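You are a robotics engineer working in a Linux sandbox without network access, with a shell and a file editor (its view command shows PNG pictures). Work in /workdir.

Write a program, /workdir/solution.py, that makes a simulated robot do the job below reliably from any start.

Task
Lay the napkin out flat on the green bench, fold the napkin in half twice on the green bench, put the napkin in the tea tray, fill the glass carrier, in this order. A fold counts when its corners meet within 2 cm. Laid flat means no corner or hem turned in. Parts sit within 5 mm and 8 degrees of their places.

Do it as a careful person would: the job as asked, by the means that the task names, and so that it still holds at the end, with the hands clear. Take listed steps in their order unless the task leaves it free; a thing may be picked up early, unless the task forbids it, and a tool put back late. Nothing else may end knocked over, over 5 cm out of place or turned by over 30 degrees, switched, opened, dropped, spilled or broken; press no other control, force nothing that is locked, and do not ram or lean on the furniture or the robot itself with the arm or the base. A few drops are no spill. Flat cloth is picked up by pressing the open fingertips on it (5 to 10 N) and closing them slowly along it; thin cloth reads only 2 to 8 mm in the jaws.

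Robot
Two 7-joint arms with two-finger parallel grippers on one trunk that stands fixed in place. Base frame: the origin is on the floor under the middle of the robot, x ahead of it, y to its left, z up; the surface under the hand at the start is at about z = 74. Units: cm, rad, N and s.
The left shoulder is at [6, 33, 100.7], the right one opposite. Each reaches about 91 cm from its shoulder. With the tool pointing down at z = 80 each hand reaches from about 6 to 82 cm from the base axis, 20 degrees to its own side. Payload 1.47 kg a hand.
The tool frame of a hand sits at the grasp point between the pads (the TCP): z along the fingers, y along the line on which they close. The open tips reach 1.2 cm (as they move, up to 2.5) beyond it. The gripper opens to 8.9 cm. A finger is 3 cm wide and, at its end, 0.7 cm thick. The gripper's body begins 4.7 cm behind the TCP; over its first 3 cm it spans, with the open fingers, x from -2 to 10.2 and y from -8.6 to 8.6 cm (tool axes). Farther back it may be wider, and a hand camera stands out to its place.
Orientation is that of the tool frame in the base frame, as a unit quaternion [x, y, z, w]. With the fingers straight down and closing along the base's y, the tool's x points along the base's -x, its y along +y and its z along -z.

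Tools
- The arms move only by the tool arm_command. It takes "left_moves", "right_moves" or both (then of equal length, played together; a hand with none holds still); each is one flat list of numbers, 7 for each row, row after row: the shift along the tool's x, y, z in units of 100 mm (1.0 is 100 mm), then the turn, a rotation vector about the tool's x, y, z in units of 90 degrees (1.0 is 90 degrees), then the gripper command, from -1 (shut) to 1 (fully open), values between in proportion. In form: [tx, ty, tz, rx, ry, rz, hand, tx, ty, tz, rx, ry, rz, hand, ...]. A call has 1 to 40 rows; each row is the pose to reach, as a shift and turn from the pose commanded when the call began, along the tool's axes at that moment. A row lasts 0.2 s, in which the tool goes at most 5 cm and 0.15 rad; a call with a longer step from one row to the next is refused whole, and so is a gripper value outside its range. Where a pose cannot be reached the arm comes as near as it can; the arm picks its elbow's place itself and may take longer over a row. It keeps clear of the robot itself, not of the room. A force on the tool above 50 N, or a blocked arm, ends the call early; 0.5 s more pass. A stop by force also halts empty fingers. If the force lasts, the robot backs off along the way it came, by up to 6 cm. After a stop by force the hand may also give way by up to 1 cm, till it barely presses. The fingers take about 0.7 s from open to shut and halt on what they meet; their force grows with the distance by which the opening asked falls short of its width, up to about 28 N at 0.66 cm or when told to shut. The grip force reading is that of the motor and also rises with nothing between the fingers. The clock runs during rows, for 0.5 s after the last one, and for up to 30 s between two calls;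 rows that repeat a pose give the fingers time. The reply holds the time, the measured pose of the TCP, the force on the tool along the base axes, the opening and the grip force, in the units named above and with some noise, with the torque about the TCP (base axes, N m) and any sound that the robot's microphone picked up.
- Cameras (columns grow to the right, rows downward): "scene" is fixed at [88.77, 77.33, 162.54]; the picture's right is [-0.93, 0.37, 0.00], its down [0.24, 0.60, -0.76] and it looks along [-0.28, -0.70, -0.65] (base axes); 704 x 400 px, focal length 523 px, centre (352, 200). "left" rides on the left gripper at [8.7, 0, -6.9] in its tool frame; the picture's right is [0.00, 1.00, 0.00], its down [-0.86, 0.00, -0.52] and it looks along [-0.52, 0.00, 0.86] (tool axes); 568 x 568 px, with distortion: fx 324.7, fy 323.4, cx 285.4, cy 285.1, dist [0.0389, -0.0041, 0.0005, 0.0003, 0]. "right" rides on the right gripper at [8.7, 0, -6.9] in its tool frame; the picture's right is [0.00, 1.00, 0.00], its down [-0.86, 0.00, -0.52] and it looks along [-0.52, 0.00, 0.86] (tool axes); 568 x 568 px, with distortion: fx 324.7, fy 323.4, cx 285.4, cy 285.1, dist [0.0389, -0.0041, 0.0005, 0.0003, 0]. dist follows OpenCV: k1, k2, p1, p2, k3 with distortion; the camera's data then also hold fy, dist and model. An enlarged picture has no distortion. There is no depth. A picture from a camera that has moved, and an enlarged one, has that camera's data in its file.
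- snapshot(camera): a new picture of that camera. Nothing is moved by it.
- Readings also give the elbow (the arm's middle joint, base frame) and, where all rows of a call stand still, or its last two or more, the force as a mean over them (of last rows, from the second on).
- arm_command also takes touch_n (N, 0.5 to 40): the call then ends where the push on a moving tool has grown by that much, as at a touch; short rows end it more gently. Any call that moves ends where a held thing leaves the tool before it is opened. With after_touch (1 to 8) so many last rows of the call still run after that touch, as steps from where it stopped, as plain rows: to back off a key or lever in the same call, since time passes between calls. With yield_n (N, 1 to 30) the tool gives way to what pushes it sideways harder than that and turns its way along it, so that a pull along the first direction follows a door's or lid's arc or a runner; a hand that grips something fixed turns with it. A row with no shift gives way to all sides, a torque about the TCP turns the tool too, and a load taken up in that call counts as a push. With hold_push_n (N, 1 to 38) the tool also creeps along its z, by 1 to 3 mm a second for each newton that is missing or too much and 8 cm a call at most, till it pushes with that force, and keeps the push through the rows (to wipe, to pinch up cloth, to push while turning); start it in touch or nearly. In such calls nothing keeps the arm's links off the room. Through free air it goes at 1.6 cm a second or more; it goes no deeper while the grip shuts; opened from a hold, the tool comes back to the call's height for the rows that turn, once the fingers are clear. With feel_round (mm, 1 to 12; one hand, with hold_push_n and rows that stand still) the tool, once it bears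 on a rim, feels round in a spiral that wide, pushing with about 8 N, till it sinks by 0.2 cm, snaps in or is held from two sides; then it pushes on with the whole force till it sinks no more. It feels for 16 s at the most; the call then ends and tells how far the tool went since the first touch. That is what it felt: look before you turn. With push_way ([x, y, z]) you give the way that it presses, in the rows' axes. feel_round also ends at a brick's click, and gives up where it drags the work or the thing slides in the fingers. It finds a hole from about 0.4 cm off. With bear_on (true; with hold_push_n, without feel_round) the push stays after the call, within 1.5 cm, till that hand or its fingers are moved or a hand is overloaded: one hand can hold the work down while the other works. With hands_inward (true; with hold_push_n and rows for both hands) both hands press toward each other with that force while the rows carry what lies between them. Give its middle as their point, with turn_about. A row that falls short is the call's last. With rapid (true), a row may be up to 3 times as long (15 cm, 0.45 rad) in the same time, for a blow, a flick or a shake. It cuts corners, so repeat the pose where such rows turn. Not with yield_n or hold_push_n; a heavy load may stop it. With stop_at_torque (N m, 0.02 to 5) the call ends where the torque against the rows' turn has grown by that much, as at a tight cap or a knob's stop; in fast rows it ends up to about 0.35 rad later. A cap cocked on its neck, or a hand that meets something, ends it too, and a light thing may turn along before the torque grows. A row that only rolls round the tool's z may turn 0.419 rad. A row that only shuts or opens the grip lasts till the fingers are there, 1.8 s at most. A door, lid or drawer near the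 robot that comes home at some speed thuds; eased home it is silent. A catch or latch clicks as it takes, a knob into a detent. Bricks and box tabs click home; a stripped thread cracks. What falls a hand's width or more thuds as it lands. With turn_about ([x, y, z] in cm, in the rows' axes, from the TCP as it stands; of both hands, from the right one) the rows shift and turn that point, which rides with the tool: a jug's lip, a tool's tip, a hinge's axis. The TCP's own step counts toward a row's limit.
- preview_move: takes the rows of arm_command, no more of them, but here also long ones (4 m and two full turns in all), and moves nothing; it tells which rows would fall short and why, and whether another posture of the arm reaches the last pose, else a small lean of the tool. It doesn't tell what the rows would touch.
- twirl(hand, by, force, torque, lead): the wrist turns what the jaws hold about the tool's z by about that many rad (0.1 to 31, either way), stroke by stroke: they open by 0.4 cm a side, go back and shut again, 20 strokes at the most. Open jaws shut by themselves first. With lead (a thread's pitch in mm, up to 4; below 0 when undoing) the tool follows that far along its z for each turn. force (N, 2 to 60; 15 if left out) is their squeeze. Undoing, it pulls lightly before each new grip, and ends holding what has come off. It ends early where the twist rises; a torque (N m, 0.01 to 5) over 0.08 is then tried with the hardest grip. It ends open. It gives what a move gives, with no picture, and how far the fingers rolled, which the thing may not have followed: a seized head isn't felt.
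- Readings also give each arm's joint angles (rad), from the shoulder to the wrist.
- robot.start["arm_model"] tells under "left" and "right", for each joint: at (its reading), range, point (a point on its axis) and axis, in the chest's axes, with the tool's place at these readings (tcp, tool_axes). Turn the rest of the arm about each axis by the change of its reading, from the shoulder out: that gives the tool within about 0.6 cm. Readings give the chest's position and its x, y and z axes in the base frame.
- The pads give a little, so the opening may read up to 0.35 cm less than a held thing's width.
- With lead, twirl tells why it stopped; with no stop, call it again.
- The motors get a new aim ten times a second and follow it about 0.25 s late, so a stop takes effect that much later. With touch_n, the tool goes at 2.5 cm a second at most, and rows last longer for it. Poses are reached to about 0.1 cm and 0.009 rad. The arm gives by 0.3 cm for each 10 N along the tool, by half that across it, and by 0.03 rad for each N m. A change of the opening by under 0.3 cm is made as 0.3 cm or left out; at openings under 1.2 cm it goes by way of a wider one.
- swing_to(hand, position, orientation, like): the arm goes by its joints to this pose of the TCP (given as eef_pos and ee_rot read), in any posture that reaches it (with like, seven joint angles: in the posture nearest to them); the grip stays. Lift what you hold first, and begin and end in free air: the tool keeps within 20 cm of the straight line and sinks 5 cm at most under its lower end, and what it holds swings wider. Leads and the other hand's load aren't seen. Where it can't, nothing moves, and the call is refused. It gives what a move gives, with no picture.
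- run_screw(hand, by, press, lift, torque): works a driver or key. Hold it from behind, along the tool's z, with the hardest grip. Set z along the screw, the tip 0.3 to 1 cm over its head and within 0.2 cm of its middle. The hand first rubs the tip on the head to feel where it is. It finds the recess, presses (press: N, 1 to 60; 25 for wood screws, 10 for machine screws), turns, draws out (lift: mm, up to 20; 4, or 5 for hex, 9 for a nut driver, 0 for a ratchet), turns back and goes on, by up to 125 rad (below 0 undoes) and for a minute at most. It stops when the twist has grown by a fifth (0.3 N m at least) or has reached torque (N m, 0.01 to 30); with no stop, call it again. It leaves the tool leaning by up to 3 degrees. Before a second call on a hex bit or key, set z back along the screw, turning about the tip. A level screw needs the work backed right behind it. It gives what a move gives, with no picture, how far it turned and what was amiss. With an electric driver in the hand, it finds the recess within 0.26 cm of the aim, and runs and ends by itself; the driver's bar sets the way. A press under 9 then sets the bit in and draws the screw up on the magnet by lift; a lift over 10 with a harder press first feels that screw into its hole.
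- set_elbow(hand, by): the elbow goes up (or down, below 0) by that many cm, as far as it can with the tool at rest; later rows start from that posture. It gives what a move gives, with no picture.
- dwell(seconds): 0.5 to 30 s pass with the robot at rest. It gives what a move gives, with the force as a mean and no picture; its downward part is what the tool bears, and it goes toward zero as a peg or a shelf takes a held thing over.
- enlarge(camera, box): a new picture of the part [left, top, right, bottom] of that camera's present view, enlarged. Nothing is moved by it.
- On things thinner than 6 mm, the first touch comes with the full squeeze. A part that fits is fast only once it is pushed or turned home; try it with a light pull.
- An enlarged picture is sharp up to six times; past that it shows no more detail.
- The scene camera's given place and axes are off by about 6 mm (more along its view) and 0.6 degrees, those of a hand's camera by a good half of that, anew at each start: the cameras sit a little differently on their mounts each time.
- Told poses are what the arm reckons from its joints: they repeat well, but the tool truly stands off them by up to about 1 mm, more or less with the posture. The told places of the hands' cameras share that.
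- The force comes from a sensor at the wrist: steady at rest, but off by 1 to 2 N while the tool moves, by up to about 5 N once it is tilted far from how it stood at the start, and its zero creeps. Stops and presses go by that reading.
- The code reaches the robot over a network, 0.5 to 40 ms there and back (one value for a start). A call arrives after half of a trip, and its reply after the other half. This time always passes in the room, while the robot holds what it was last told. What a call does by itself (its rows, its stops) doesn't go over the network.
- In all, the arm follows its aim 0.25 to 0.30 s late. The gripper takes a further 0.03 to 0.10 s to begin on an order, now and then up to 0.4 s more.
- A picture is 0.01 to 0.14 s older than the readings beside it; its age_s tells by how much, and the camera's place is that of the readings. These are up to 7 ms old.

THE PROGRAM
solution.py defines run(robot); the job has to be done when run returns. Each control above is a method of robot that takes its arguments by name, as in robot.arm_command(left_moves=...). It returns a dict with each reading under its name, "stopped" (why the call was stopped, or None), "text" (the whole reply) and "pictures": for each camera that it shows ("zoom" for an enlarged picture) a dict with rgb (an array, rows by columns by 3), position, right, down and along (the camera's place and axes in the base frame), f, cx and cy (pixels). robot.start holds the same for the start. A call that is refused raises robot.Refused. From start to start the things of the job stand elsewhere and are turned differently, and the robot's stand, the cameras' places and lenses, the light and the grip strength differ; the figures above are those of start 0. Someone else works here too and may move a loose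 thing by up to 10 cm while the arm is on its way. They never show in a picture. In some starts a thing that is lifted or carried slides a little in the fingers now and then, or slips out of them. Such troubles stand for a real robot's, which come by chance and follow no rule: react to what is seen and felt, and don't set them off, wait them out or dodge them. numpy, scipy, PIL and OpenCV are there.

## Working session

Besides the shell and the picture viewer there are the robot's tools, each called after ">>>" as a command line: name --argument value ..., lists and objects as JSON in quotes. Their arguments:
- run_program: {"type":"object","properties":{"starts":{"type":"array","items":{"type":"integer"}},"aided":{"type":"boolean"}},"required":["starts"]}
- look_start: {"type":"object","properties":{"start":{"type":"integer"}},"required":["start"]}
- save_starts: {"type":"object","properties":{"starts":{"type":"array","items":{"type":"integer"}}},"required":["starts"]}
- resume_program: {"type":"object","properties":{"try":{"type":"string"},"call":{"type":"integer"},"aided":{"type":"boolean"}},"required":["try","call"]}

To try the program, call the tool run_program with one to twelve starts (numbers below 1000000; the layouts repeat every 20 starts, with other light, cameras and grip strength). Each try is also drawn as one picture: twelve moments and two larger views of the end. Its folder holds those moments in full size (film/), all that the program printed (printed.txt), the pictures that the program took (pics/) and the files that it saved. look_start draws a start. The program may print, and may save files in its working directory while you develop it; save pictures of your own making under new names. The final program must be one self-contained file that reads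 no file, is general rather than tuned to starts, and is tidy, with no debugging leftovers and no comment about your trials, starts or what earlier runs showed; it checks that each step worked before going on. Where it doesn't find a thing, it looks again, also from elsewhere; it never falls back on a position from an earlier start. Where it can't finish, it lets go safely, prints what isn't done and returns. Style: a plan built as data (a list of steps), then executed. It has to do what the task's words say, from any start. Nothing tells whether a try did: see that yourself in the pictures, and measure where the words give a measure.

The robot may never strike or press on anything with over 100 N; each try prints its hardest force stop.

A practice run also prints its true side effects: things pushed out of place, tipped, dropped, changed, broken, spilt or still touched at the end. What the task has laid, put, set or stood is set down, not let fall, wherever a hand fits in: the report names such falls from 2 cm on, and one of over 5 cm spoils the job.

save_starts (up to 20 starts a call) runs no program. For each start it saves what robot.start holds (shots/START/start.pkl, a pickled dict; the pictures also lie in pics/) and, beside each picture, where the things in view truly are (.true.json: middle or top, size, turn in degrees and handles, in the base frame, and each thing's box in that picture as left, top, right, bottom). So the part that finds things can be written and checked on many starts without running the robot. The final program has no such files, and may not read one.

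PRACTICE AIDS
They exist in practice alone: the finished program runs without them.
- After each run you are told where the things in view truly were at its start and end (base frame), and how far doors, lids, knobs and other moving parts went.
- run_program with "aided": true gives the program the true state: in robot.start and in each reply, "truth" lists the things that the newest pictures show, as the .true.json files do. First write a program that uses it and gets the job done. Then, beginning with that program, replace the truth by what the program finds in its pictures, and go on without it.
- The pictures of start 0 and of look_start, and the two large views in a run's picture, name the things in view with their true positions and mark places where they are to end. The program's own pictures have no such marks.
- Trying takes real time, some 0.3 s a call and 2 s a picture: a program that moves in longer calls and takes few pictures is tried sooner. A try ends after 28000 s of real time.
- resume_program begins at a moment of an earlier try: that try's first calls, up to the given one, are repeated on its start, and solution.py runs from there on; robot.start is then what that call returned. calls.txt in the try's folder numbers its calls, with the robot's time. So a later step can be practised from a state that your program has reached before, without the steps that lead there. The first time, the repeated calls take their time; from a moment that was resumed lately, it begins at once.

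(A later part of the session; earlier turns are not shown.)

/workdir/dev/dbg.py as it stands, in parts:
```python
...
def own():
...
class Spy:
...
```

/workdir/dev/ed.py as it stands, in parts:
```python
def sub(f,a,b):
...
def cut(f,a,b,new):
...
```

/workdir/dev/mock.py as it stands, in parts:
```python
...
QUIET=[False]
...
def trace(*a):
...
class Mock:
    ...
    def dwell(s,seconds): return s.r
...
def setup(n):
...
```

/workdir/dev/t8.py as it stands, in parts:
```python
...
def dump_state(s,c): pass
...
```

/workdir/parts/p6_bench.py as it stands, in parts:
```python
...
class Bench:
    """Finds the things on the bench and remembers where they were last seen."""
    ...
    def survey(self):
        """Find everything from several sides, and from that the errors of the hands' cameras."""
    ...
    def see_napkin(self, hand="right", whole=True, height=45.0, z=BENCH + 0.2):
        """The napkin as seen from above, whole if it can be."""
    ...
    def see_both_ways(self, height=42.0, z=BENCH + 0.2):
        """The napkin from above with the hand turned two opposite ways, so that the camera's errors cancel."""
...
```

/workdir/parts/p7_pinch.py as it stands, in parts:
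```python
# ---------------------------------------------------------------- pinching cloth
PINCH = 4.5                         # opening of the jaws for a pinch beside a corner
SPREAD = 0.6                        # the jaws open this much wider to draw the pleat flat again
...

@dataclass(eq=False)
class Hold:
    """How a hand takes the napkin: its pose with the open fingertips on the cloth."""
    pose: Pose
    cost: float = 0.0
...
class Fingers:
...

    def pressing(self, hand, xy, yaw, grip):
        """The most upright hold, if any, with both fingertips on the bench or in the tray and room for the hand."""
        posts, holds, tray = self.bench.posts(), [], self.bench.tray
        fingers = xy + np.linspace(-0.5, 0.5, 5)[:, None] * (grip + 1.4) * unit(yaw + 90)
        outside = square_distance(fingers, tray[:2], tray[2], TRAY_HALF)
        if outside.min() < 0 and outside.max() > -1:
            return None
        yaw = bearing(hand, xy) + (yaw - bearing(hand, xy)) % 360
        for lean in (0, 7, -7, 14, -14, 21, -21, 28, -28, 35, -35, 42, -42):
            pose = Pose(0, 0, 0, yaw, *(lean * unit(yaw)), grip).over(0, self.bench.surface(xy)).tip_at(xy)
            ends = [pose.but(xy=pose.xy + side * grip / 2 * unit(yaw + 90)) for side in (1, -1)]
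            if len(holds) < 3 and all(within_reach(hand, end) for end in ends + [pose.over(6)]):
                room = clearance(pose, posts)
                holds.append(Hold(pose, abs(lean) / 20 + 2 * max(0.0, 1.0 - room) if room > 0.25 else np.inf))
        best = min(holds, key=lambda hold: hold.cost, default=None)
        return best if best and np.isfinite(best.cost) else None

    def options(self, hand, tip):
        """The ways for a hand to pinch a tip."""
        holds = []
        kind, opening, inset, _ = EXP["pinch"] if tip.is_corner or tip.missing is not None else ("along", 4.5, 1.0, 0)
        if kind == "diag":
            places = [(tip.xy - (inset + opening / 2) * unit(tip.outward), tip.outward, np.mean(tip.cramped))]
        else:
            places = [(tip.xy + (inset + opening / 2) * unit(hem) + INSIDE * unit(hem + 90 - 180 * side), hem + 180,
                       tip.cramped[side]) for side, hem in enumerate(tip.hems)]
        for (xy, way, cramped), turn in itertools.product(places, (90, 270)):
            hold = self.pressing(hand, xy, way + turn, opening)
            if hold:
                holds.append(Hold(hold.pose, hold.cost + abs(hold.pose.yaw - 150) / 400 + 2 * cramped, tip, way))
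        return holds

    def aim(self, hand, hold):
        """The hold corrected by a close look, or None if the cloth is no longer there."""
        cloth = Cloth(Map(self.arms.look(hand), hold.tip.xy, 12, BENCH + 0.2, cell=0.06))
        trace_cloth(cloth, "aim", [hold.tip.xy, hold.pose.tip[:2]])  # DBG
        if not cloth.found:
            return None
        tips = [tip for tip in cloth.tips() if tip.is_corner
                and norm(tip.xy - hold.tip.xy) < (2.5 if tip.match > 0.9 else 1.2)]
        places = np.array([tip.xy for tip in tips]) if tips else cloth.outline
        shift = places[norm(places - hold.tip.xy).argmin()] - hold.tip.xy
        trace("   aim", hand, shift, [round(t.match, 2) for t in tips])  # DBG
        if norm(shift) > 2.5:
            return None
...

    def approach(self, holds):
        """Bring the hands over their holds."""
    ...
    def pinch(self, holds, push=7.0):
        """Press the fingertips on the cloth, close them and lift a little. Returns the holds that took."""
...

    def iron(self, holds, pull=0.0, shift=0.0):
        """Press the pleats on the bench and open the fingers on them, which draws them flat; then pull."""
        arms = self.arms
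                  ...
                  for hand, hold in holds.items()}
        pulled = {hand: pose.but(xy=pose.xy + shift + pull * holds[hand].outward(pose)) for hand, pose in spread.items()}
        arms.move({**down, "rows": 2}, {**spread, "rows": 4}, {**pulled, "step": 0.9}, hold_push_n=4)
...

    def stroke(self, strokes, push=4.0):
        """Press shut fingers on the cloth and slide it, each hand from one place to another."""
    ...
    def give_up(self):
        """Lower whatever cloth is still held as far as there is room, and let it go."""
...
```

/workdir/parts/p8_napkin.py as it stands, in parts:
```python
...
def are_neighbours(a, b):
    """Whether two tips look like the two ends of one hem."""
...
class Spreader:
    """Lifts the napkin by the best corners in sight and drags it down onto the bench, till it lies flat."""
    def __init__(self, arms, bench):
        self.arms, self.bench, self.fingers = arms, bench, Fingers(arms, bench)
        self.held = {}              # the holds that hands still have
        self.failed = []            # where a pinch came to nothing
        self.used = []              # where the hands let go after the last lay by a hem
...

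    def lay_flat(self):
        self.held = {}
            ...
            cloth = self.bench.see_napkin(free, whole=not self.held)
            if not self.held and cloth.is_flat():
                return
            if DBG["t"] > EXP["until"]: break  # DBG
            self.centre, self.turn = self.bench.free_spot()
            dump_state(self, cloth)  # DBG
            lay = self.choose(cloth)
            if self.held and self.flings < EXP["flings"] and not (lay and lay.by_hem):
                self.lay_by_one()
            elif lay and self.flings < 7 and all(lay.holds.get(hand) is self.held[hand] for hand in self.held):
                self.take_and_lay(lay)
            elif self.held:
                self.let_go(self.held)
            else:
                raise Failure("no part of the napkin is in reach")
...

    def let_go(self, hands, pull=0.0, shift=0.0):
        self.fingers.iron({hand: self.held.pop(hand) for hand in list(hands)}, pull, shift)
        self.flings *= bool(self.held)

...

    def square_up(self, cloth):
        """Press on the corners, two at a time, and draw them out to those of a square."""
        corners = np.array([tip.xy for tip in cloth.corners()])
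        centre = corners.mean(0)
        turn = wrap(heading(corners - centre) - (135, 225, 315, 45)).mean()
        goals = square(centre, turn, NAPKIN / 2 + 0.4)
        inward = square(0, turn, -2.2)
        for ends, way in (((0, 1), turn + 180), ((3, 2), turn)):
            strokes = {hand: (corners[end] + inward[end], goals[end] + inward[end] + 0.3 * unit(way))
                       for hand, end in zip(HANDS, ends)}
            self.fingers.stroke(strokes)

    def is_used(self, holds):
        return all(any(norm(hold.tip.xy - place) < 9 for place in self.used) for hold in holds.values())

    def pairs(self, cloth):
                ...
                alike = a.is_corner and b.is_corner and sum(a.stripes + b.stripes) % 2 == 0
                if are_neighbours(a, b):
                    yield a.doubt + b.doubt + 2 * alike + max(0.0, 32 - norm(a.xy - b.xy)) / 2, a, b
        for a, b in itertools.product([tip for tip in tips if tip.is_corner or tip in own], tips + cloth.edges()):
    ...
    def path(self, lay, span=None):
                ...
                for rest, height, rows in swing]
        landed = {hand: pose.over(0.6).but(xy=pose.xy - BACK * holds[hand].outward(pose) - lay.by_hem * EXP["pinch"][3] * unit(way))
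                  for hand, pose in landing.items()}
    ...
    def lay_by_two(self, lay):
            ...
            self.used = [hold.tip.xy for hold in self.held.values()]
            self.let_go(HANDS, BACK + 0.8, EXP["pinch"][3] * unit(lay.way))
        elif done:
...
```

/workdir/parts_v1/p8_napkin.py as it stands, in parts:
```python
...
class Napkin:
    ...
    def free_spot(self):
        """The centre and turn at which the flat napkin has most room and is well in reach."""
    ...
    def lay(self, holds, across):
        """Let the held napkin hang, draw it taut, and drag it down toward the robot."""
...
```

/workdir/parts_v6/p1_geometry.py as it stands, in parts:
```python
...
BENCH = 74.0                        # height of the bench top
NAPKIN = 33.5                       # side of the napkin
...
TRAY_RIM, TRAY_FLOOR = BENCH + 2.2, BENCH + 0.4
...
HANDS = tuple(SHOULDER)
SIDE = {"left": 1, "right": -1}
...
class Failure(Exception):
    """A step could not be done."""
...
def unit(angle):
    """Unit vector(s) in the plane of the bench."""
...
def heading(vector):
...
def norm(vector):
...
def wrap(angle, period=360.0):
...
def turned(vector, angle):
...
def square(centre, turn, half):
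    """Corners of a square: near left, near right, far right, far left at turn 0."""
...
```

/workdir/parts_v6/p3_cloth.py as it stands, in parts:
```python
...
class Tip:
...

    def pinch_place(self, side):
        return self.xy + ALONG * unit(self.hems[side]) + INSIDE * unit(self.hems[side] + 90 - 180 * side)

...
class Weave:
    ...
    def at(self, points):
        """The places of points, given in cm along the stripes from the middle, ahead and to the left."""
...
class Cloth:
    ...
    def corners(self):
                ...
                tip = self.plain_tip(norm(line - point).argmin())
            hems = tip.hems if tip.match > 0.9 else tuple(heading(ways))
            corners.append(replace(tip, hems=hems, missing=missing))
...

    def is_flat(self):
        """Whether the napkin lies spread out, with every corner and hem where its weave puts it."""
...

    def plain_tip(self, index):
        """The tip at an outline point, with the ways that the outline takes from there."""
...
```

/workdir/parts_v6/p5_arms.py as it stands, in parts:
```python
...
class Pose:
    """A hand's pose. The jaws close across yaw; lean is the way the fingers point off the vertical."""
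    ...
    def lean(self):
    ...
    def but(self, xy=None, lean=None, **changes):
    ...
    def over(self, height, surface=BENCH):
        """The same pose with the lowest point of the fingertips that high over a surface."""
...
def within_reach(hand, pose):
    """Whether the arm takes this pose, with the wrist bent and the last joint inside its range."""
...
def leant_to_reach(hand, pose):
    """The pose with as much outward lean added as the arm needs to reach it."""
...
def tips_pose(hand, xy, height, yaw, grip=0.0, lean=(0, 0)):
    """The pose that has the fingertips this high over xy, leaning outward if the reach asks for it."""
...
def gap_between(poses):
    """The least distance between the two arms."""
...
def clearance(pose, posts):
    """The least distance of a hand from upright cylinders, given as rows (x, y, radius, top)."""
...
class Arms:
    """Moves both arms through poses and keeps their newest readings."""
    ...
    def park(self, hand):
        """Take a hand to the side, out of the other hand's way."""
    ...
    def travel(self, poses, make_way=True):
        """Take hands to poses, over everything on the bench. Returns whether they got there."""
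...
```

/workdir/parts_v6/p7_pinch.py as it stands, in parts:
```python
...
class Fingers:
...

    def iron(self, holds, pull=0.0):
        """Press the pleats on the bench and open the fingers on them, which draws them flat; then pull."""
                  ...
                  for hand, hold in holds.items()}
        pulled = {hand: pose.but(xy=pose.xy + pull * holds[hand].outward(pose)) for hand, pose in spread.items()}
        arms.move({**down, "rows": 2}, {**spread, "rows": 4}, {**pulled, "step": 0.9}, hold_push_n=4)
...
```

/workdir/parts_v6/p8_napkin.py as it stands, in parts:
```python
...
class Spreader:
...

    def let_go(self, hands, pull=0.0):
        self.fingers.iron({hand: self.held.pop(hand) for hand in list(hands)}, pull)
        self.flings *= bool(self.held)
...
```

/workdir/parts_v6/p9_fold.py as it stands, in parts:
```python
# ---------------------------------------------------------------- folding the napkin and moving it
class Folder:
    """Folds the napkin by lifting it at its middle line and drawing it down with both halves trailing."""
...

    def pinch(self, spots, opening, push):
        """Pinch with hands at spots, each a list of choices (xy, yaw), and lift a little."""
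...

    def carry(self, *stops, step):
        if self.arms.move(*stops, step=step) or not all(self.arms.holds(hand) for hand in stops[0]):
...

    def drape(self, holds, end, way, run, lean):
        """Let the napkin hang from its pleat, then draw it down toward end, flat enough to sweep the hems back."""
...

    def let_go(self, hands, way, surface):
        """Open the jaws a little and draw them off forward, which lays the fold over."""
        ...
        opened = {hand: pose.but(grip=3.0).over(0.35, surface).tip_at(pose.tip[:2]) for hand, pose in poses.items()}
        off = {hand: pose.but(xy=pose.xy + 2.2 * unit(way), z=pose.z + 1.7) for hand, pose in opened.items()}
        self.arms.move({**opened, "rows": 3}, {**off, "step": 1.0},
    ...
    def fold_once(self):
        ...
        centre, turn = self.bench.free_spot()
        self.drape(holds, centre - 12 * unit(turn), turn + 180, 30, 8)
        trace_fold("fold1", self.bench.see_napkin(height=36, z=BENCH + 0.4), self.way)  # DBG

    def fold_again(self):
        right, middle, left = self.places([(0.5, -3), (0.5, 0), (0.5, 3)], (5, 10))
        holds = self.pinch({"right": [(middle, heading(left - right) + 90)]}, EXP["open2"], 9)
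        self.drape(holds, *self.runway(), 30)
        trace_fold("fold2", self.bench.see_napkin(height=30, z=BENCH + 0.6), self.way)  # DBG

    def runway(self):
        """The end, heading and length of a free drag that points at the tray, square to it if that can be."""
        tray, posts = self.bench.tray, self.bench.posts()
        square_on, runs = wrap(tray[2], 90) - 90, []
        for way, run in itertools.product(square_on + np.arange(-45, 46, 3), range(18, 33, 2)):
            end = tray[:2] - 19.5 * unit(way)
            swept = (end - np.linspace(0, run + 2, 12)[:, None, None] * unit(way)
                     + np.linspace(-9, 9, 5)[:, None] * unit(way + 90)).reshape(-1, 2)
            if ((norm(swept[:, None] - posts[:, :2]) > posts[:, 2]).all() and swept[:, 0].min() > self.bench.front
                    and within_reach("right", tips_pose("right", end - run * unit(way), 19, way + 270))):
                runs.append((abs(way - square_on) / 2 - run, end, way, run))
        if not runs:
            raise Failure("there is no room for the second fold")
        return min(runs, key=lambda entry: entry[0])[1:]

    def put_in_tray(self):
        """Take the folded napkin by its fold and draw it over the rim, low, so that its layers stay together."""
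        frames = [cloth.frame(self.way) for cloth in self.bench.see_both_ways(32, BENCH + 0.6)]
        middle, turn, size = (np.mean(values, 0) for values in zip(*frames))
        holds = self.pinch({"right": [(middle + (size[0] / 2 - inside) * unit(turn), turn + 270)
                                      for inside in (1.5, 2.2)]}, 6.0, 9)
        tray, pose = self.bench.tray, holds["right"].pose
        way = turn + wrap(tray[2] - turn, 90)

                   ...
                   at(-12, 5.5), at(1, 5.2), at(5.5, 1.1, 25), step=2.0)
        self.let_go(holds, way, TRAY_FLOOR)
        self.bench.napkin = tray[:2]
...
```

```bash
cd /workdir && cat > /tmp/e.py <<'E'
exec(open('/workdir/dev/ed.py').read())
cut('parts/p7_pinch.py','PINCH = 4.5 ','\n\n@dataclass','''PINCH = 3.2                         # opening of the jaws for a pinch at a corner: a wider pleat turns the hem in
SPREAD = 0.6                        # the jaws open this much wider to draw the pleat flat again
ALONG, INSIDE = 2.2, 1.6            # the middle of that pinch: along one hem, and in from it
''')
cut('parts/p7_pinch.py','    def options(self, hand, tip):','    def aim(self','''    def options(self, hand, tip):
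        """The ways for a hand to pinch a tip, with the jaws closing along one of its hems."""
        holds, wider = [], 0.0 if tip.is_corner or tip.missing is not None else 1.3
        for side, turn in itertools.product((0, 1), (90, 270)):
            hem = tip.hems[side]
            xy = tip.xy + (ALONG + EXP["inset"] + 0.8 * wider) * unit(hem) + INSIDE * unit(hem + 90 - 180 * side)
            hold = self.pressing(hand, xy, hem + 180 + turn, PINCH + wider)
            if hold:
                cost = hold.cost + abs(hold.pose.yaw - 150) / 400 + 2 * tip.cramped[side]
                holds.append(Hold(hold.pose, cost, tip, hem + 180))
        return holds

''')
cut('parts/p3_cloth.py','\n    def pinch_place(self, side):','\n\n@dataclass\nclass Weave','')
sub('parts/p7_pinch.py','def iron(self, holds, pull=0.0, shift=0.0):','def iron(self, holds, pull=0.0):')
sub('parts/p7_pinch.py','pose.xy + shift + pull *','pose.xy + pull *')
sub('parts/p8_napkin.py','''def let_go(self, hands, pull=0.0, shift=0.0):
        self.fingers.iron({hand: self.held.pop(hand) for hand in list(hands)}, pull, shift)''','''def let_go(self, hands, pull=0.0):
        self.fingers.iron({hand: self.held.pop(hand) for hand in list(hands)}, pull)''')
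sub('parts/p8_napkin.py',' - lay.by_hem * EXP["pinch"][3] * unit(way))',')')
sub('parts/p8_napkin.py',', EXP["pinch"][3] * unit(lay.way))',')')
# corners of a spread napkin: a tip that is just short counts where the hems meet
sub('parts/p3_cloth.py','''            hems = tip.hems if tip.match > 0.9''','''            if tip.match < 0.85 and missing < 1.6:
                tip = replace(tip, xy=point, cramped=(0, 0))
            hems = tip.hems if tip.match > 0.9''')
cut('parts/p3_cloth.py','    def is_flat(self):','    def plain_tip(','''    def stray(self):
        """How far corners and hems lie from where the weave of a spread-out napkin puts them."""
        weave = self.weave if self.area > 0.95 * NAPKIN ** 2 else None
        if weave is None or weave.rows != (10, 10) or weave.crossings < 95:
            return np.inf
        corners = square(0, 0, NAPKIN / 2)
        stray = cKDTree(self.outline).query(weave.at(np.linspace(corners, np.roll(corners, 1, 0), 30)))[0]
        trace("   weave", weave.crossings, "area", self.area / NAPKIN ** 2, "corners", stray[0], "hems", stray[3:-3].max(0))  # DBG
        return stray.max()

''')
sub('parts/p8_napkin.py','''        self.held = {}
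        for _ in range(EXP["tries"]):''','''        self.held, smoothed = {}, False
        for attempt in range(EXP["tries"]):''')
sub('parts/p8_napkin.py','''            if not self.held and cloth.is_flat():
                return
            if DBG["t"] > EXP["until"]: break  # DBG
            self.centre, self.turn = self.bench.free_spot()
            dump_state(self, cloth)  # DBG
''','''            self.centre, self.turn = self.bench.free_spot()
            dump_state(self, cloth)  # DBG
            if smoothed and cloth.stray() < (0.9 if attempt < 10 else 1.1):
                return cloth
            if DBG["t"] > EXP["until"]: break  # DBG
            smoothed = not smoothed and not self.held and cloth.area > 0.88 * NAPKIN ** 2
            if smoothed:
                self.square_up(cloth)
                continue
''')
cut('parts/p8_napkin.py','    def square_up(self, cloth):','    def is_used(','''    def square_up(self, cloth):
        """Press on the corners, two at a time, and draw them out to those of a square."""
        tips = cloth.corners()
        corners = np.array([tip.xy for tip in tips])
        centre = corners.mean(0)
        turn = wrap(heading(corners - centre) - (135, 225, 315, 45)).mean()
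        ahead = np.clip((self.centre - centre) @ unit(turn), -5, 5)
        goals = square(centre + ahead * unit(turn), turn, NAPKIN / 2 + 0.3)
        inward = square(0, turn, -1) * [[1.1 if tip.missing < 0.9 else 2.4] for tip in tips]
        for ends, way in [((0, 1), turn + 180), ((3, 2), turn)][::-1 if ahead > 0 else 1]:
            self.fingers.stroke({hand: (corners[end] + inward[end], goals[end] + inward[end] + 0.2 * unit(way))
                                 for hand, end in zip(HANDS, ends)})
            corners, ahead = corners + ahead * unit(turn), 0.0

    def is_used(self, holds):''')
# a tip that is turned in is mended by holding it
sub('parts/p8_napkin.py','''                if are_neighbours(a, b):
                    yield a.doubt + b.doubt + 2 * alike + max(0.0, 32 - norm(a.xy - b.xy)) / 2, a, b''','''                doubts = [-1.0 if 0.7 < (tip.missing or 0.0) < 1.6 else tip.doubt for tip in (a, b)]
                if are_neighbours(a, b):
                    yield sum(doubts) + 2 * alike + max(0.0, 32 - norm(a.xy - b.xy)) / 2, a, b''')
# folds
cut('parts/p9_fold.py','    def pinch(self, spots','    def carry(','''    def pinch(self, spots, opening, push, leans=None):
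        """Pinch with hands at spots, each a list of choices (xy, yaw), and lift a little."""
        holds = {hand: next(filter(None, (self.fingers.pressing(hand, xy, yaw, opening, (leans or {}).get(hand, 0))
                                          for xy, yaw in choices)), None) for hand, choices in spots.items()}
        if None in holds.values() or not self.fingers.approach(holds):
            raise Failure("there is no room to pinch the napkin")
        if len(self.fingers.pinch(holds, push)) < len(holds):
            raise Failure("the pinch did not take")
        return holds

''')
cut('parts/p9_fold.py','    def drape(self','    def let_go(','''    def drape_poses(self, holds, middle, way, height, lean=0.0):
        """The poses of two hands that hold a fold across a way, with its middle at a place and height."""
        left, right = (holds[hand].pose.tip[:2] for hand in HANDS)
        turn = wrap(way - 90 - heading(left - right))
        half = (norm(left - right) / 2 - 0.15) * unit(way - 90)
        return {hand: tips_pose(hand, middle + SIDE[hand] * half, height, hold.pose.yaw + turn, 0.0,
                                turned(hold.pose.lean, turn) - lean * unit(way)) for hand, hold in holds.items()}

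    def drape(self, holds, end, way):
        """Let the napkin hang from its pleats, then draw it down toward end, flat enough to sweep the hems back."""
        arms, hang = self.arms, (NAPKIN - holds["left"].pose.grip) / 2
        self.carry({hand: leant_to_reach(hand, arms.pose(hand).over(hang + 3)) for hand in holds},
                   self.drape_poses(holds, end - RUN * unit(way), way, hang + 3), step=3.5)
        arms.reading = arms.robot.dwell(seconds=1.0)
        trace_gaps("   hung way %.0f" % way)  # DBG
        self.carry(*(self.drape_poses(holds, end - rest * unit(way), way, height, lean) for rest, height, lean
                     in ((RUN - 1, hang + 1.2, 0), (12, hang - 2.3, 0), (0, 0.6, 8))), step=2.0)
        trace_gaps("   landed")  # DBG
        self.let_go(holds, way, BENCH, holds["left"].pose.grip / 2)

''')
sub('parts/p9_fold.py','def let_go(self, hands, way, surface):','def let_go(self, hands, way, surface, pleat):')
sub('parts/p9_fold.py','xy=pose.xy + 2.2 * unit(way)','xy=pose.xy + pleat * unit(way)')
sub('parts/p9_fold.py','self.let_go(holds, way, TRAY_FLOOR)','self.let_go(holds, way, TRAY_FLOOR, 2.2)')
sub('parts/p9_fold.py','class Folder:','RUN = 23.0          # length of the drag that lays a fold down\n\n\nclass Folder:')
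sub('parts/p9_fold.py','self.drape(holds, centre - 12 * unit(turn), turn + 180, 30, 8)','self.drape(holds, centre - 12 * unit(turn), turn + 180)')
cut('parts/p9_fold.py','    def fold_again(self):','    def put_in_tray(','''    def fold_again(self):
        frames = [cloth.frame(self.way) for cloth in self.bench.see_both_ways(36, BENCH + 0.4)]
        middle, turn, size = (np.mean(values, 0) for values in zip(*frames))
        trace("   frames", frames)  # DBG
        spots = {"left": [(middle + (size[0] / 2 - 2.6) * unit(turn), turn - 180)],
                 "right": [(middle - (size[0] / 2 - 2.2) * unit(turn), turn)]}
        holds = self.pinch(spots, EXP["open2"], EXP["push2"], {"left": 18, "right": 6})
        self.drape(holds, *self.runway(holds))
        trace_fold("fold2", self.bench.see_napkin(height=30, z=BENCH + 0.6), self.way)  # DBG

    def runway(self, holds):
        """The end and heading of a free drag that points at the tray, square to it if that can be."""
        tray, posts = self.bench.tray, self.bench.posts()
        square_on, runs = wrap(tray[2], 90) + 270, []
        for way, gap, aside in itertools.product(np.arange(240, 311, 5), np.arange(19, 32, 2), (-8, -4, 0, 4, 8)):
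            end = tray[:2] - gap * unit(way) + aside * unit(way + 90)
            swept = (end - np.linspace(-4, RUN, 12)[:, None, None] * unit(way)
                     + np.linspace(-9, 9, 5)[:, None] * unit(way + 90)).reshape(-1, 2)
            if (norm(swept[:, None] - posts[:, :2]) > posts[:, 2]).all() and swept[:, 0].min() > self.bench.front + 1:
                poses = self.drape_poses(holds, end, way, 0.6, 8)
                if all(within_reach(hand, pose) and clearance(pose.but(xy=pose.xy + 3 * unit(way), grip=3), posts) > 0.3
                       for hand, pose in poses.items()):
                    runs.append((abs(way - square_on) + 3 * abs(aside) + poses["left"].lean @ unit(way), end, way))
        if not runs:
            raise Failure("there is no room for the second fold")
        trace("   runway", min(runs, key=lambda entry: entry[0]), square_on)  # DBG
        return min(runs, key=lambda entry: entry[0])[1:]

''')
sub('parts/p7_pinch.py','def pressing(self, hand, xy, yaw, grip):','def pressing(self, hand, xy, yaw, grip, least_lean=0):')
sub('parts/p7_pinch.py','''        for lean in (0, 7, -7, 14, -14, 21, -21, 28, -28, 35, -35, 42, -42):''','''        for lean in range(least_lean, 43, 6) if least_lean else sorted(range(-42, 43, 7), key=abs):''')
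E
python3 /tmp/e.py && cat > dev/x9.py <<'E'
import os,random
EXP=dict(tries=40,until=480,flings=2,open1=4.8,open2=6.0,push2=9,inset=0.0)
def shear_of(c):
    K=c.weave.at(square(0,0,NAPKIN/2)); return K,norm(K[0]-K[2])-norm(K[1]-K[3])
def unshear(S,c,extra):
    K,s=shear_of(c); ends=(3,1) if s>0 else (0,2); mid=K.mean(0); u=(K-mid)/norm(K-mid)[:,None]
    if abs(s)<0.6: return c
    S.fingers.stroke({h:(K[e]-4.5*u[e],K[e]-(4.5-abs(s)/4-extra)*u[e]) for h,e in zip(HANDS,ends)},6)
    c2=S.bench.see_napkin(); trace('UNSHEAR',extra,s,shear_of(c2)[1] if c2.weave else None,c2.stray()); return c2
def true_up(F,push):
    C=own(); D=norm(C[:,None]-C)+99*np.eye(4); mid=C[:,:2].mean(0); st={}
    for i in range(4):
        j=D[i].argmin()
        if i in F.top:
            h='left' if C[i,1]>mid[1] else 'right'; a=C[i,:2]+2.0*unit(F.way)+2.0*SIDE[h]*unit(F.way+90); st[h]=(a,a+C[j,:2]-C[i,:2])
    if max(norm(b-a) for a,b in st.values())<0.7: return
    F.fingers.stroke(st,push); trace('TRUEUP',push,F.top,{h:b-a for h,(a,b) in st.items()}); trace_fold('trued',F.bench.see_napkin(height=36,z=BENCH+0.4),F.way)
def run(robot):
    v=int(os.getcwd().split('start')[-1]); robot=Spy(robot); rnd=random.Random(v)
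    arms=Arms(robot); bench=Bench(arms); S=Spreader(arms,bench); F=Folder(arms,bench); known=False; fails=0; cyc=0
    while fails<8 and DBG['t']<EXP['until']:
        try:
            if not known: bench.survey(); known=True
            EXP.update(open2=(5.0,6.5,8.2)[(v+cyc)%3],open1=(4.8,3.6)[(v//3+cyc)%2]); trace('EXP',EXP)
            c=S.lay_flat(); trace('DONE lay_flat'); cyc+=1
            if (v+cyc)%2: c=unshear(S,c,rnd.choice([0.4,0.9]))
            C=own(); F.top=[int(i) for i in np.argsort(-C[:,0])[:2]]; trace('FLAT',shear_of(c)[1] if c.weave else None,C.tolist(),F.top)
            F.fold_once()
            if rnd.random()<0.6: true_up(F,rnd.choice([1.5,4]))
            F.fold_again()
            if DBG['t']>EXP['until']-100 or rnd.random()<0.4: F.put_in_tray()
        except Failure as e:
            trace('FAIL',e); fails+=1; S.fingers.give_up(); S.held={}
            if isinstance(e,Moved): known=False
E
python3 dev/build.py dev dev/x9.py && cat > dev/t9.py <<'E'
exec(open('/workdir/dev/mock.py').read())
def trace_gaps(*a): pass
def trace_fold(*a): pass
class FC:
    def __init__(s,m,t): s.m,s.t=m,t
    def frame(s,w): return s.m,s.t,np.array([17.2,33.5])
for n in range(20):
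  for o in (8.2,):
    EXP['open2']=o
    r,arms,b=setup(n); F=Folder(arms,b); centre,turn=b.free_spot(); F.way=turn+180; arms.aside['right']=b.tray[1]-4
    b.see_both_ways=lambda *a:[FC(centre-5.5*unit(turn),turn+180)]; b.see_napkin=lambda **k:None; QUIET[0]=True; r.thick=0.03
    arms.travel({'right':Pose(45,centre[1],105,90)}); arms.park('left'); r.thick=0.3; t=_time.time()
    got={}; old=F.drape
    def drape(h,e,w): got.update(h=h,e=e,w=w); old(h,e,w)
    F.drape=drape
    try:
        F.fold_again(); P=F.drape_poses(got['h'],got['e'],got['w'],0.6,8)
        print(n,centre,'leans',[got['h'][h].pose.lean.round() for h in HANDS],'gap %.1f %.1f'%(gap_between({h:k.pose for h,k in got['h'].items()}),gap_between(P)),'end',got['e']-b.tray[:2],got['w'],'sq %.0f'%(wrap(b.tray[2],90)+270),'fwd lean %.0f'%(P['left'].lean@unit(got['w'])),'%.1fs'%(_time.time()-t))
    except Failure as e: print(n,centre,'FAIL',e)
E
python3 dev/t9.py 2>&1 | cut -c1-220
```

```text
python3.13: can't open file '/workdir/dev/t9.py': [Errno 2] No such file or directoryTraceback (most recent call last):
  File "/workdir/dev/build.py", line 8, in <module>
    compile(src,'s','exec'); open('/workdir/solution.py','w').write(src); print(len(src.split('\n')),'lines')
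    ~~~~~~~^^^^^^^^^^^^^^^^
  File "s", line 1242
    def is_used(self, holds):    def is_used(self, holds):
                                 ^^^
SyntaxError: invalid syntax
```

```bash
cd /workdir && ls parts dev && wc -l parts/*.py && grep -n "is_used" parts/p8_napkin.py
```

```text
dev:
a8.py
a9.py
b8.py
build.py
c8.py
chain.py
dbg.py
draw.py
e1.py
e2.py
e3.py
e4.py
e5.py
e6.py
e7.py
ed.py
last.sh
load.py
mock.py
mont.py
opt.py
opt2.py
pick.py
pick2.py
room.py
sheet.py
short.py
stock.py
t1.py
t2.py
t3.py
t4.py
t5.py
t6.py
t7.py
t8.py
vx.py
x1.py
x2.py
x3.py
x4.py
x5.py
x6.py
x7.py
x8.py
x9.py
xl.py
xlib.py
xm.py

parts:
p1_geometry.py
p2_view.py
p3_cloth.py
p4_things.py
p5_arms.py
p6_bench.py
p7_pinch.py
p8_napkin.py
p9_fold.py
pa_glasses.py
   89 parts/p1_geometry.py
   90 parts/p2_view.py
  177 parts/p3_cloth.py
  154 parts/p4_things.py
  304 parts/p5_arms.py
  177 parts/p6_bench.py
  147 parts/p7_pinch.py
  282 parts/p8_napkin.py
  122 parts/p9_fold.py
  115 parts/pa_glasses.py
 1657 total
76:        self.repeats = self.repeats + 1 if self.is_used(lay.holds) else 1
104:    def is_used(self, holds):    def is_used(self, holds):
153:                    for hold in holds.values()) + 1.5 * self.repeats * self.is_used(holds)
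```

```bash
cd /workdir && cat parts/p8_napkin.py
```

```text
# ---------------------------------------------------------------- laying the napkin out
BACK = 0.7          # a hand lands this far inward, so that the cloth outside its fingers is not turned under


@dataclass
class Lay:
    """A way to lay the napkin down: the holds, the heading of the drag and the hands' yaws in it."""
    holds: dict
    cost: float
    by_hem: bool = False    # whether the holds are the two ends of one hem
    way: float = None
    yaws: dict = None


def are_neighbours(a, b):
    """Whether two tips look like the two ends of one hem."""
    return (a.missing is not None and b.missing is not None
            or a.is_corner and b.is_corner and sum(a.stripes + b.stripes) % 2 == 1
            and 20 < norm(a.xy - b.xy) < NAPKIN + 2.5)


def shared_hem(tip, other):
    """Which hem of a corner leads to its neighbour: by the stripes, or else by the way that it points."""
    if tip.missing is None and sum(tip.stripes) == 1:
        return tip.stripes.index(sum(other.stripes) // 2)
    return min((0, 1), key=lambda side: abs(wrap(heading(other.xy - tip.xy) - tip.hems[side])))


class Spreader:
    """Lifts the napkin by the best corners in sight and drags it down onto the bench, till it lies flat."""

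    def __init__(self, arms, bench):
        self.arms, self.bench, self.fingers = arms, bench, Fingers(arms, bench)
        self.held = {}              # the holds that hands still have
        self.failed = []            # where a pinch came to nothing
        self.used = []              # where the hands let go after the last lay by a hem
        self.repeats = 0            # how often in a row that hem was used
        self.flings = 0             # how often the napkin was laid down since it was last let go
        self.centre, self.turn = None, 0.0

    def lay_flat(self):
        self.held, smoothed = {}, False
        for attempt in range(EXP["tries"]):
            free = "left" if "right" in self.held else "right"
            cloth = self.bench.see_napkin(free, whole=not self.held)
            self.centre, self.turn = self.bench.free_spot()
            dump_state(self, cloth)  # DBG
            if smoothed and cloth.stray() < (0.9 if attempt < 10 else 1.1):
                return cloth
            if DBG["t"] > EXP["until"]: break  # DBG
            smoothed = not smoothed and not self.held and cloth.area > 0.88 * NAPKIN ** 2
            if smoothed:
                self.square_up(cloth)
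                continue
            lay = self.choose(cloth)
            if self.held and self.flings < EXP["flings"] and not (lay and lay.by_hem):
                self.lay_by_one()
            elif lay and self.flings < 7 and all(lay.holds.get(hand) is self.held[hand] for hand in self.held):
                self.take_and_lay(lay)
            elif self.held:
                self.let_go(self.held)
            else:
                raise Failure("no part of the napkin is in reach")
        raise Failure("the napkin did not come to lie flat")

    def let_go(self, hands, pull=0.0):
        self.fingers.iron({hand: self.held.pop(hand) for hand in list(hands)}, pull)
        self.flings *= bool(self.held)

    def note_holds(self):
        self.held = {hand: hold.carried_to(self.arms.pose(hand))
                     for hand, hold in self.fingers.still_held(self.held).items()}

    def take_and_lay(self, lay):
        new = {hand: hold for hand, hold in lay.holds.items() if hand not in self.held}
        self.repeats = self.repeats + 1 if self.is_used(lay.holds) else 1
        reached = self.fingers.approach(new)
        aimed = {hand: self.fingers.aim(hand, hold) if reached else None for hand, hold in new.items()}
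        if None not in aimed.values():
            self.held.update(self.fingers.pinch(aimed))
        self.note_holds()
        self.failed += [hold.pose.xy for hand, hold in new.items() if hand not in self.held
                        and (aimed[hand] is None or None not in aimed.values())]
        if len(self.held) == len(lay.holds):
            self.failed, self.used = [], []
            if len(lay.holds) == 1 or not self.lay_by_two(replace(lay, holds=self.held)) and self.held:
                self.lay_by_one()
            self.bench.napkin = self.centre

    def square_up(self, cloth):
        """Press on the corners, two at a time, and draw them out to those of a square."""
        tips = cloth.corners()
        corners = np.array([tip.xy for tip in tips])
        centre = corners.mean(0)
        turn = wrap(heading(corners - centre) - (135, 225, 315, 45)).mean()
        ahead = np.clip((self.centre - centre) @ unit(turn), -5, 5)
        goals = square(centre + ahead * unit(turn), turn, NAPKIN / 2 + 0.3)
        inward = square(0, turn, -1) * [[1.1 if tip.missing < 0.9 else 2.4] for tip in tips]
        for ends, way in [((0, 1), turn + 180), ((3, 2), turn)][::-1 if ahead > 0 else 1]:
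            self.fingers.stroke({hand: (corners[end] + inward[end], goals[end] + inward[end] + 0.2 * unit(way))
                                 for hand, end in zip(HANDS, ends)})
            corners, ahead = corners + ahead * unit(turn), 0.0

    def is_used(self, holds):    def is_used(self, holds):
        return all(any(norm(hold.tip.xy - place) < 9 for place in self.used) for hold in holds.values())

    def pairs(self, cloth):
        """Pairs of tips to lift the napkin by, each with a price; a tip and None for one hand."""
        own = [hold.tip for hold in self.held.values()]
        tips = own + [tip for tip in cloth.tips() if all(norm(tip.xy - other.xy) > 9 for other in own)]
        if cloth.area > 0.72 * NAPKIN ** 2:
            corners = [next((tip for tip in own if norm(tip.xy - corner.xy) < 7), corner)
                       for corner in cloth.corners()]
            for a, b in zip(corners, np.roll(corners, 1)):
                alike = a.is_corner and b.is_corner and sum(a.stripes + b.stripes) % 2 == 0
                doubts = [-1.0 if 0.7 < (tip.missing or 0.0) < 1.6 else tip.doubt for tip in (a, b)]
                if are_neighbours(a, b):
                    yield sum(doubts) + 2 * alike + max(0.0, 32 - norm(a.xy - b.xy)) / 2, a, b
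        for a, b in itertools.product([tip for tip in tips if tip.is_corner or tip in own], tips + cloth.edges()):
            apart = norm(a.xy - b.xy)
            if are_neighbours(a, b):
                yield 2 + a.doubt + b.doubt + max(0.0, 32 - apart) / 3, a, b
            elif 25 < apart < 48:
                yield 16 + a.doubt + b.doubt / 2 + max(0.0, 36 - apart) / 3 + b.opening / 30, a, b
        for tip in [] if own else tips + cloth.edges():
            yield 30 + (tip.doubt if tip.is_corner else 20 - norm(tip.xy - cloth.centre) / 3), tip, None

    def choose(self, cloth):
        """The cheapest lay that the arms can do, or None."""
        best = Lay({}, np.inf)
        for price, a, b in sorted(self.pairs(cloth), key=lambda pair: pair[0]):
            for ends in ((a, b), (b, a)):
                tips = {hand: tip for hand, tip in zip(HANDS, ends) if tip is not None}
                kept = {hand: hold for hand, hold in self.held.items() if tips[hand] is hold.tip}
                cost = price + 4 * ("right" not in tips) + 5 * (len(kept) < len(self.held))
                if b is not None:
                    swing = abs(wrap(heading(ends[0].xy - ends[1].xy) - 90))
                    cost += swing / 60 if swing < 150 else np.inf
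                if cost >= best.cost:
                    continue
                options = [[kept[hand]] if hand in kept else self.fingers.options(hand, tip)
                           for hand, tip in tips.items()]
                lays = [self.priced(dict(zip(tips, holds)), cost, cloth) for holds in itertools.product(*options)]
                for lay in sorted(lays, key=lambda lay: lay.cost):
                    if lay.cost < best.cost and (b is None or self.path(lay)):
                        best = lay
        if best.holds: trace("holds", best.cost, best.way, "hem" if best.by_hem else "any", {h: (k.tip.xy, round(k.tip.match, 2), k.tip.stripes, k.pose.numbers[3:6].round(), round(k.way)) for h, k in best.holds.items()}, best.yaws)  # DBG
        return best if best.holds else None

    def priced(self, holds, cost, cloth):
        """The lay that goes with some holds. Jaws that close across the hem would crease all of it."""
        cost += sum(hold.cost + sum(3 for place in self.failed if norm(hold.pose.xy - place) < 2)
                    for hold in holds.values()) + 1.5 * self.repeats * self.is_used(holds)
        if len(holds) == 1:
            return Lay(holds, cost)
        left, right = (holds[hand].tip for hand in HANDS)
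        across, by_hem = 90 + wrap(heading(left.xy - right.xy) - 90), are_neighbours(left, right)
        inward = (cloth.centre - left.xy) @ unit(across - 90) > 0
        if by_hem and shared_hem(left, right) != shared_hem(right, left):
            inward = shared_hem(left, right) == 0
        way, yaws = self.turn + 180 * inward, {}
        for hand, tip, other, side in zip(HANDS, (left, right), (right, left), (1, -1)):
            turn = self.turn + 90 - across
            if by_hem:      # the corner's own hem turns into the line between the hands
                turn += wrap(heading(other.xy - tip.xy) - tip.hems[shared_hem(tip, other)])
            wanted = holds[hand].pose.yaw + turn
            limits = bearing(hand, self.centre + 13 * side * unit(self.turn + 90)) + np.array([42, 318])
            yaws[hand] = float(np.clip(wanted, *limits))
            cost += (abs(wanted - yaws[hand]) + abs(wrap(yaws[hand] - self.turn, 180))) / 30 + abs(turn) / 300
        return Lay(holds, cost, by_hem, way, yaws)

    def path(self, lay, span=None):
        """The stops that lift the napkin by two holds and those that lay it down; None if there is no way."""
        holds, way, line = lay.holds, lay.way, self.turn + 90
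        shut = {hand: hold.with_jaws(hold.pose, 0.0) for hand, hold in holds.items()}
        left, right = (shut[hand].tip[:2] for hand in HANDS)
        span = span or float(np.clip(norm(left - right) - 1.0, 20.0, 28.0))
        outside = np.array([turned(holds[hand].tip.xy - shut[hand].tip[:2], lay.yaws[hand] - shut[hand].yaw)
                            for hand in HANDS]) * lay.by_hem
        ahead, aside = np.clip(outside @ unit(way), 1.5, 4.0), -outside.mean(0) @ unit(line)
        length = 30.0 - ahead.mean() if lay.by_hem else 30.0
        offsets = {hand: side * span / 2 * unit(line) + (ahead.mean() - gap) * unit(way)
                   for hand, side, gap in zip(HANDS, (1, -1), ahead)}

        def poses(middle, height, turn=0.0, yaws=lay.yaws):
            return {hand: tips_pose(hand, middle + turned(offset, turn), height, yaws[hand])
                    for hand, offset in offsets.items()}

        for shift in sorted(np.arange(-3, 5, 0.5), key=abs):
            end = self.centre + (NAPKIN / 2 - ahead.mean()) * unit(way) + (aside - shift) * unit(line)
            landing = {hand: self.landing(hand, holds[hand], end + offsets[hand], lay.yaws[hand]) for hand in holds}
            if None not in landing.values():
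                break
        else:
            return None
        run = next((run for run in range(40, 26, -1) if (end - run * unit(way))[0] > 24 and all(
            within_reach(*entry) for entry in poses(end - run * unit(way), length + 3).items())), None)
        if run is None:
            return None
        rise = [{hand: leant_to_reach(hand, pose.over(12)) for hand, pose in shut.items()}]
        for share in (0.33, 0.66, 1):
            rise.append(poses(between((left + right) / 2, self.centre + aside * unit(line), share),
                              min(length + 5, between(18, 1.6 * length, share)),
                              (1 - share) * wrap(heading(left - right) - line),
                              {hand: between(shut[hand].yaw, lay.yaws[hand], share) for hand in holds}))
        # The hanging napkin is swung outward and drawn back fast, so that its lower hem lands trailing.
        swing = ((run, length + 3, max(2, round((run - 14) / 8.5))), (run - 11, length + 2, 1),
                 (0.6 * run - 1, length - 9, 1), (0.2 * run + 5, 12, 1))
        down = [{**poses(end - rest * unit(way), height), "rows": rows, "step": 14.8}
                for rest, height, rows in swing]
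        landed = {hand: pose.over(0.6).but(xy=pose.xy - BACK * holds[hand].outward(pose))
                  for hand, pose in landing.items()}
        down += [{**{hand: pose.over(4) for hand, pose in landing.items()}, "step": 2.5}, {**landed, "step": 1.2}]
        opened = {hand: hold.pose for hand, hold in holds.items()}
        coming = [{**opened, hand: leant_to_reach(hand, opened[hand].over(height))}
                  for hand in HANDS for height in (6, 18) if holds[HANDS[hand == "left"]] in self.held.values()
                  and hand not in self.held]
        if min(gap_between(stop) for stop in [opened, shut, *coming, *rise, down[0], landed]) < 2.0:
            return None
        self.run = run  # DBG
        return rise, down

    def landing(self, hand, hold, xy, yaw):
        """The pose, if any, in which a shut hand can press its pleat on the bench at xy and open."""
        opened = hold.with_jaws(Pose(*xy, 0, yaw, grip=0.0), hold.pose.grip + SPREAD)
        room = self.fingers.pressing(hand, opened.xy, yaw, opened.grip)
        fits = room and abs(room.pose.yaw - yaw) < 1 and self.bench.surface(xy) == BENCH
        return hold.with_jaws(room.pose, 0.0) if fits else None

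    def lay_by_two(self, lay):
        """Let the napkin hang from both hands, draw it taut and drag it down. False if that went wrong."""
        arms, line = self.arms, unit(self.turn + 90)
        path = self.path(lay)
        done = path is not None and not arms.move(*path[0]) and all(map(arms.holds, HANDS))
        if done:
            arms.move({hand: arms.pose(hand).but(xy=arms.pose(hand).xy + 7 * side * line)
                       for hand, side in zip(HANDS, (1, -1))}, step=1.0, touch_n=2.5)
            taut = (arms.pose("left").tip - arms.pose("right").tip)[:2] @ line
            trace("   taut", taut, "run", self.run, [arms.width(h) for h in HANDS])  # DBG
            trace_truth("   hung")  # DBG
            rise, down = self.path(lay, float(np.clip(taut - 0.8, 20.0, 31.0))) or path
            done = not arms.move(rise[-1], *down, fast=True) and all(map(arms.holds, HANDS))
            trace_truth("   laid %s" % [arms.pose(h).tip[:2].round(1) for h in HANDS])  # DBG
        self.note_holds()
        if done and lay.by_hem:
            self.used = [hold.tip.xy for hold in self.held.values()]
            self.let_go(HANDS, BACK + 0.8)
        elif done:
            best = max(HANDS, key=lambda hand: self.held[hand].tip.match)
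            self.flings += 2
            self.let_go([hand for hand in HANDS if hand != best or not self.held[best].tip.is_corner])
        elif len(self.held) == 2:
            self.fingers.give_up()
            self.held = {}
        return done

    def lay_by_one(self):
        """Let the napkin hang from one hand and drag it down slantwise, for the other hand to take."""
        (hand, hold), = self.held.items()
        arms, side = self.arms, SIDE[hand]
        other, length = HANDS[hand == "left"], 43.5
        way = self.turn + 180 - side * (28 if hand == "right" else 12)
        end = self.centre + 13.5 * unit(self.turn + 180) + side * (11 if hand == "right" else 6) * unit(self.turn + 90)
        yaw = hold.pose.yaw + wrap(way - hold.tip.outward + (0, 70, -70)[self.flings % 3])
        yaw = np.clip(yaw, *(bearing(hand, end) + np.array([50, 310])))
        self.flings += 1
        run = next((run for run in range(54, 30, -1)
                    if within_reach(hand, tips_pose(hand, end - run * unit(way), length + 1.5, yaw))), 30)
        arms.park(other)
        start = arms.pose(hand)
        stopped = arms.move({hand: leant_to_reach(hand, start.but(z=start.z + 12))},
                            {hand: tips_pose(hand, self.centre, length + 4, yaw)}, step=7.0, fast=True)
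        down = [{hand: tips_pose(hand, end - rest * unit(way), height, yaw), "step": step} for rest, height, step
                in ((run, length + 1.5, 11), (run / 2 + 2, length / 2 + 3, 11), (6, 6, 11), (0, 4, 2.5))]
        stopped = stopped or arms.move(*down, fast=True)
        trace_truth("   kite %s run %d" % (self.flings, run))  # DBG
        self.note_holds()
        if stopped:
            self.fingers.give_up()
            self.held = {}
```

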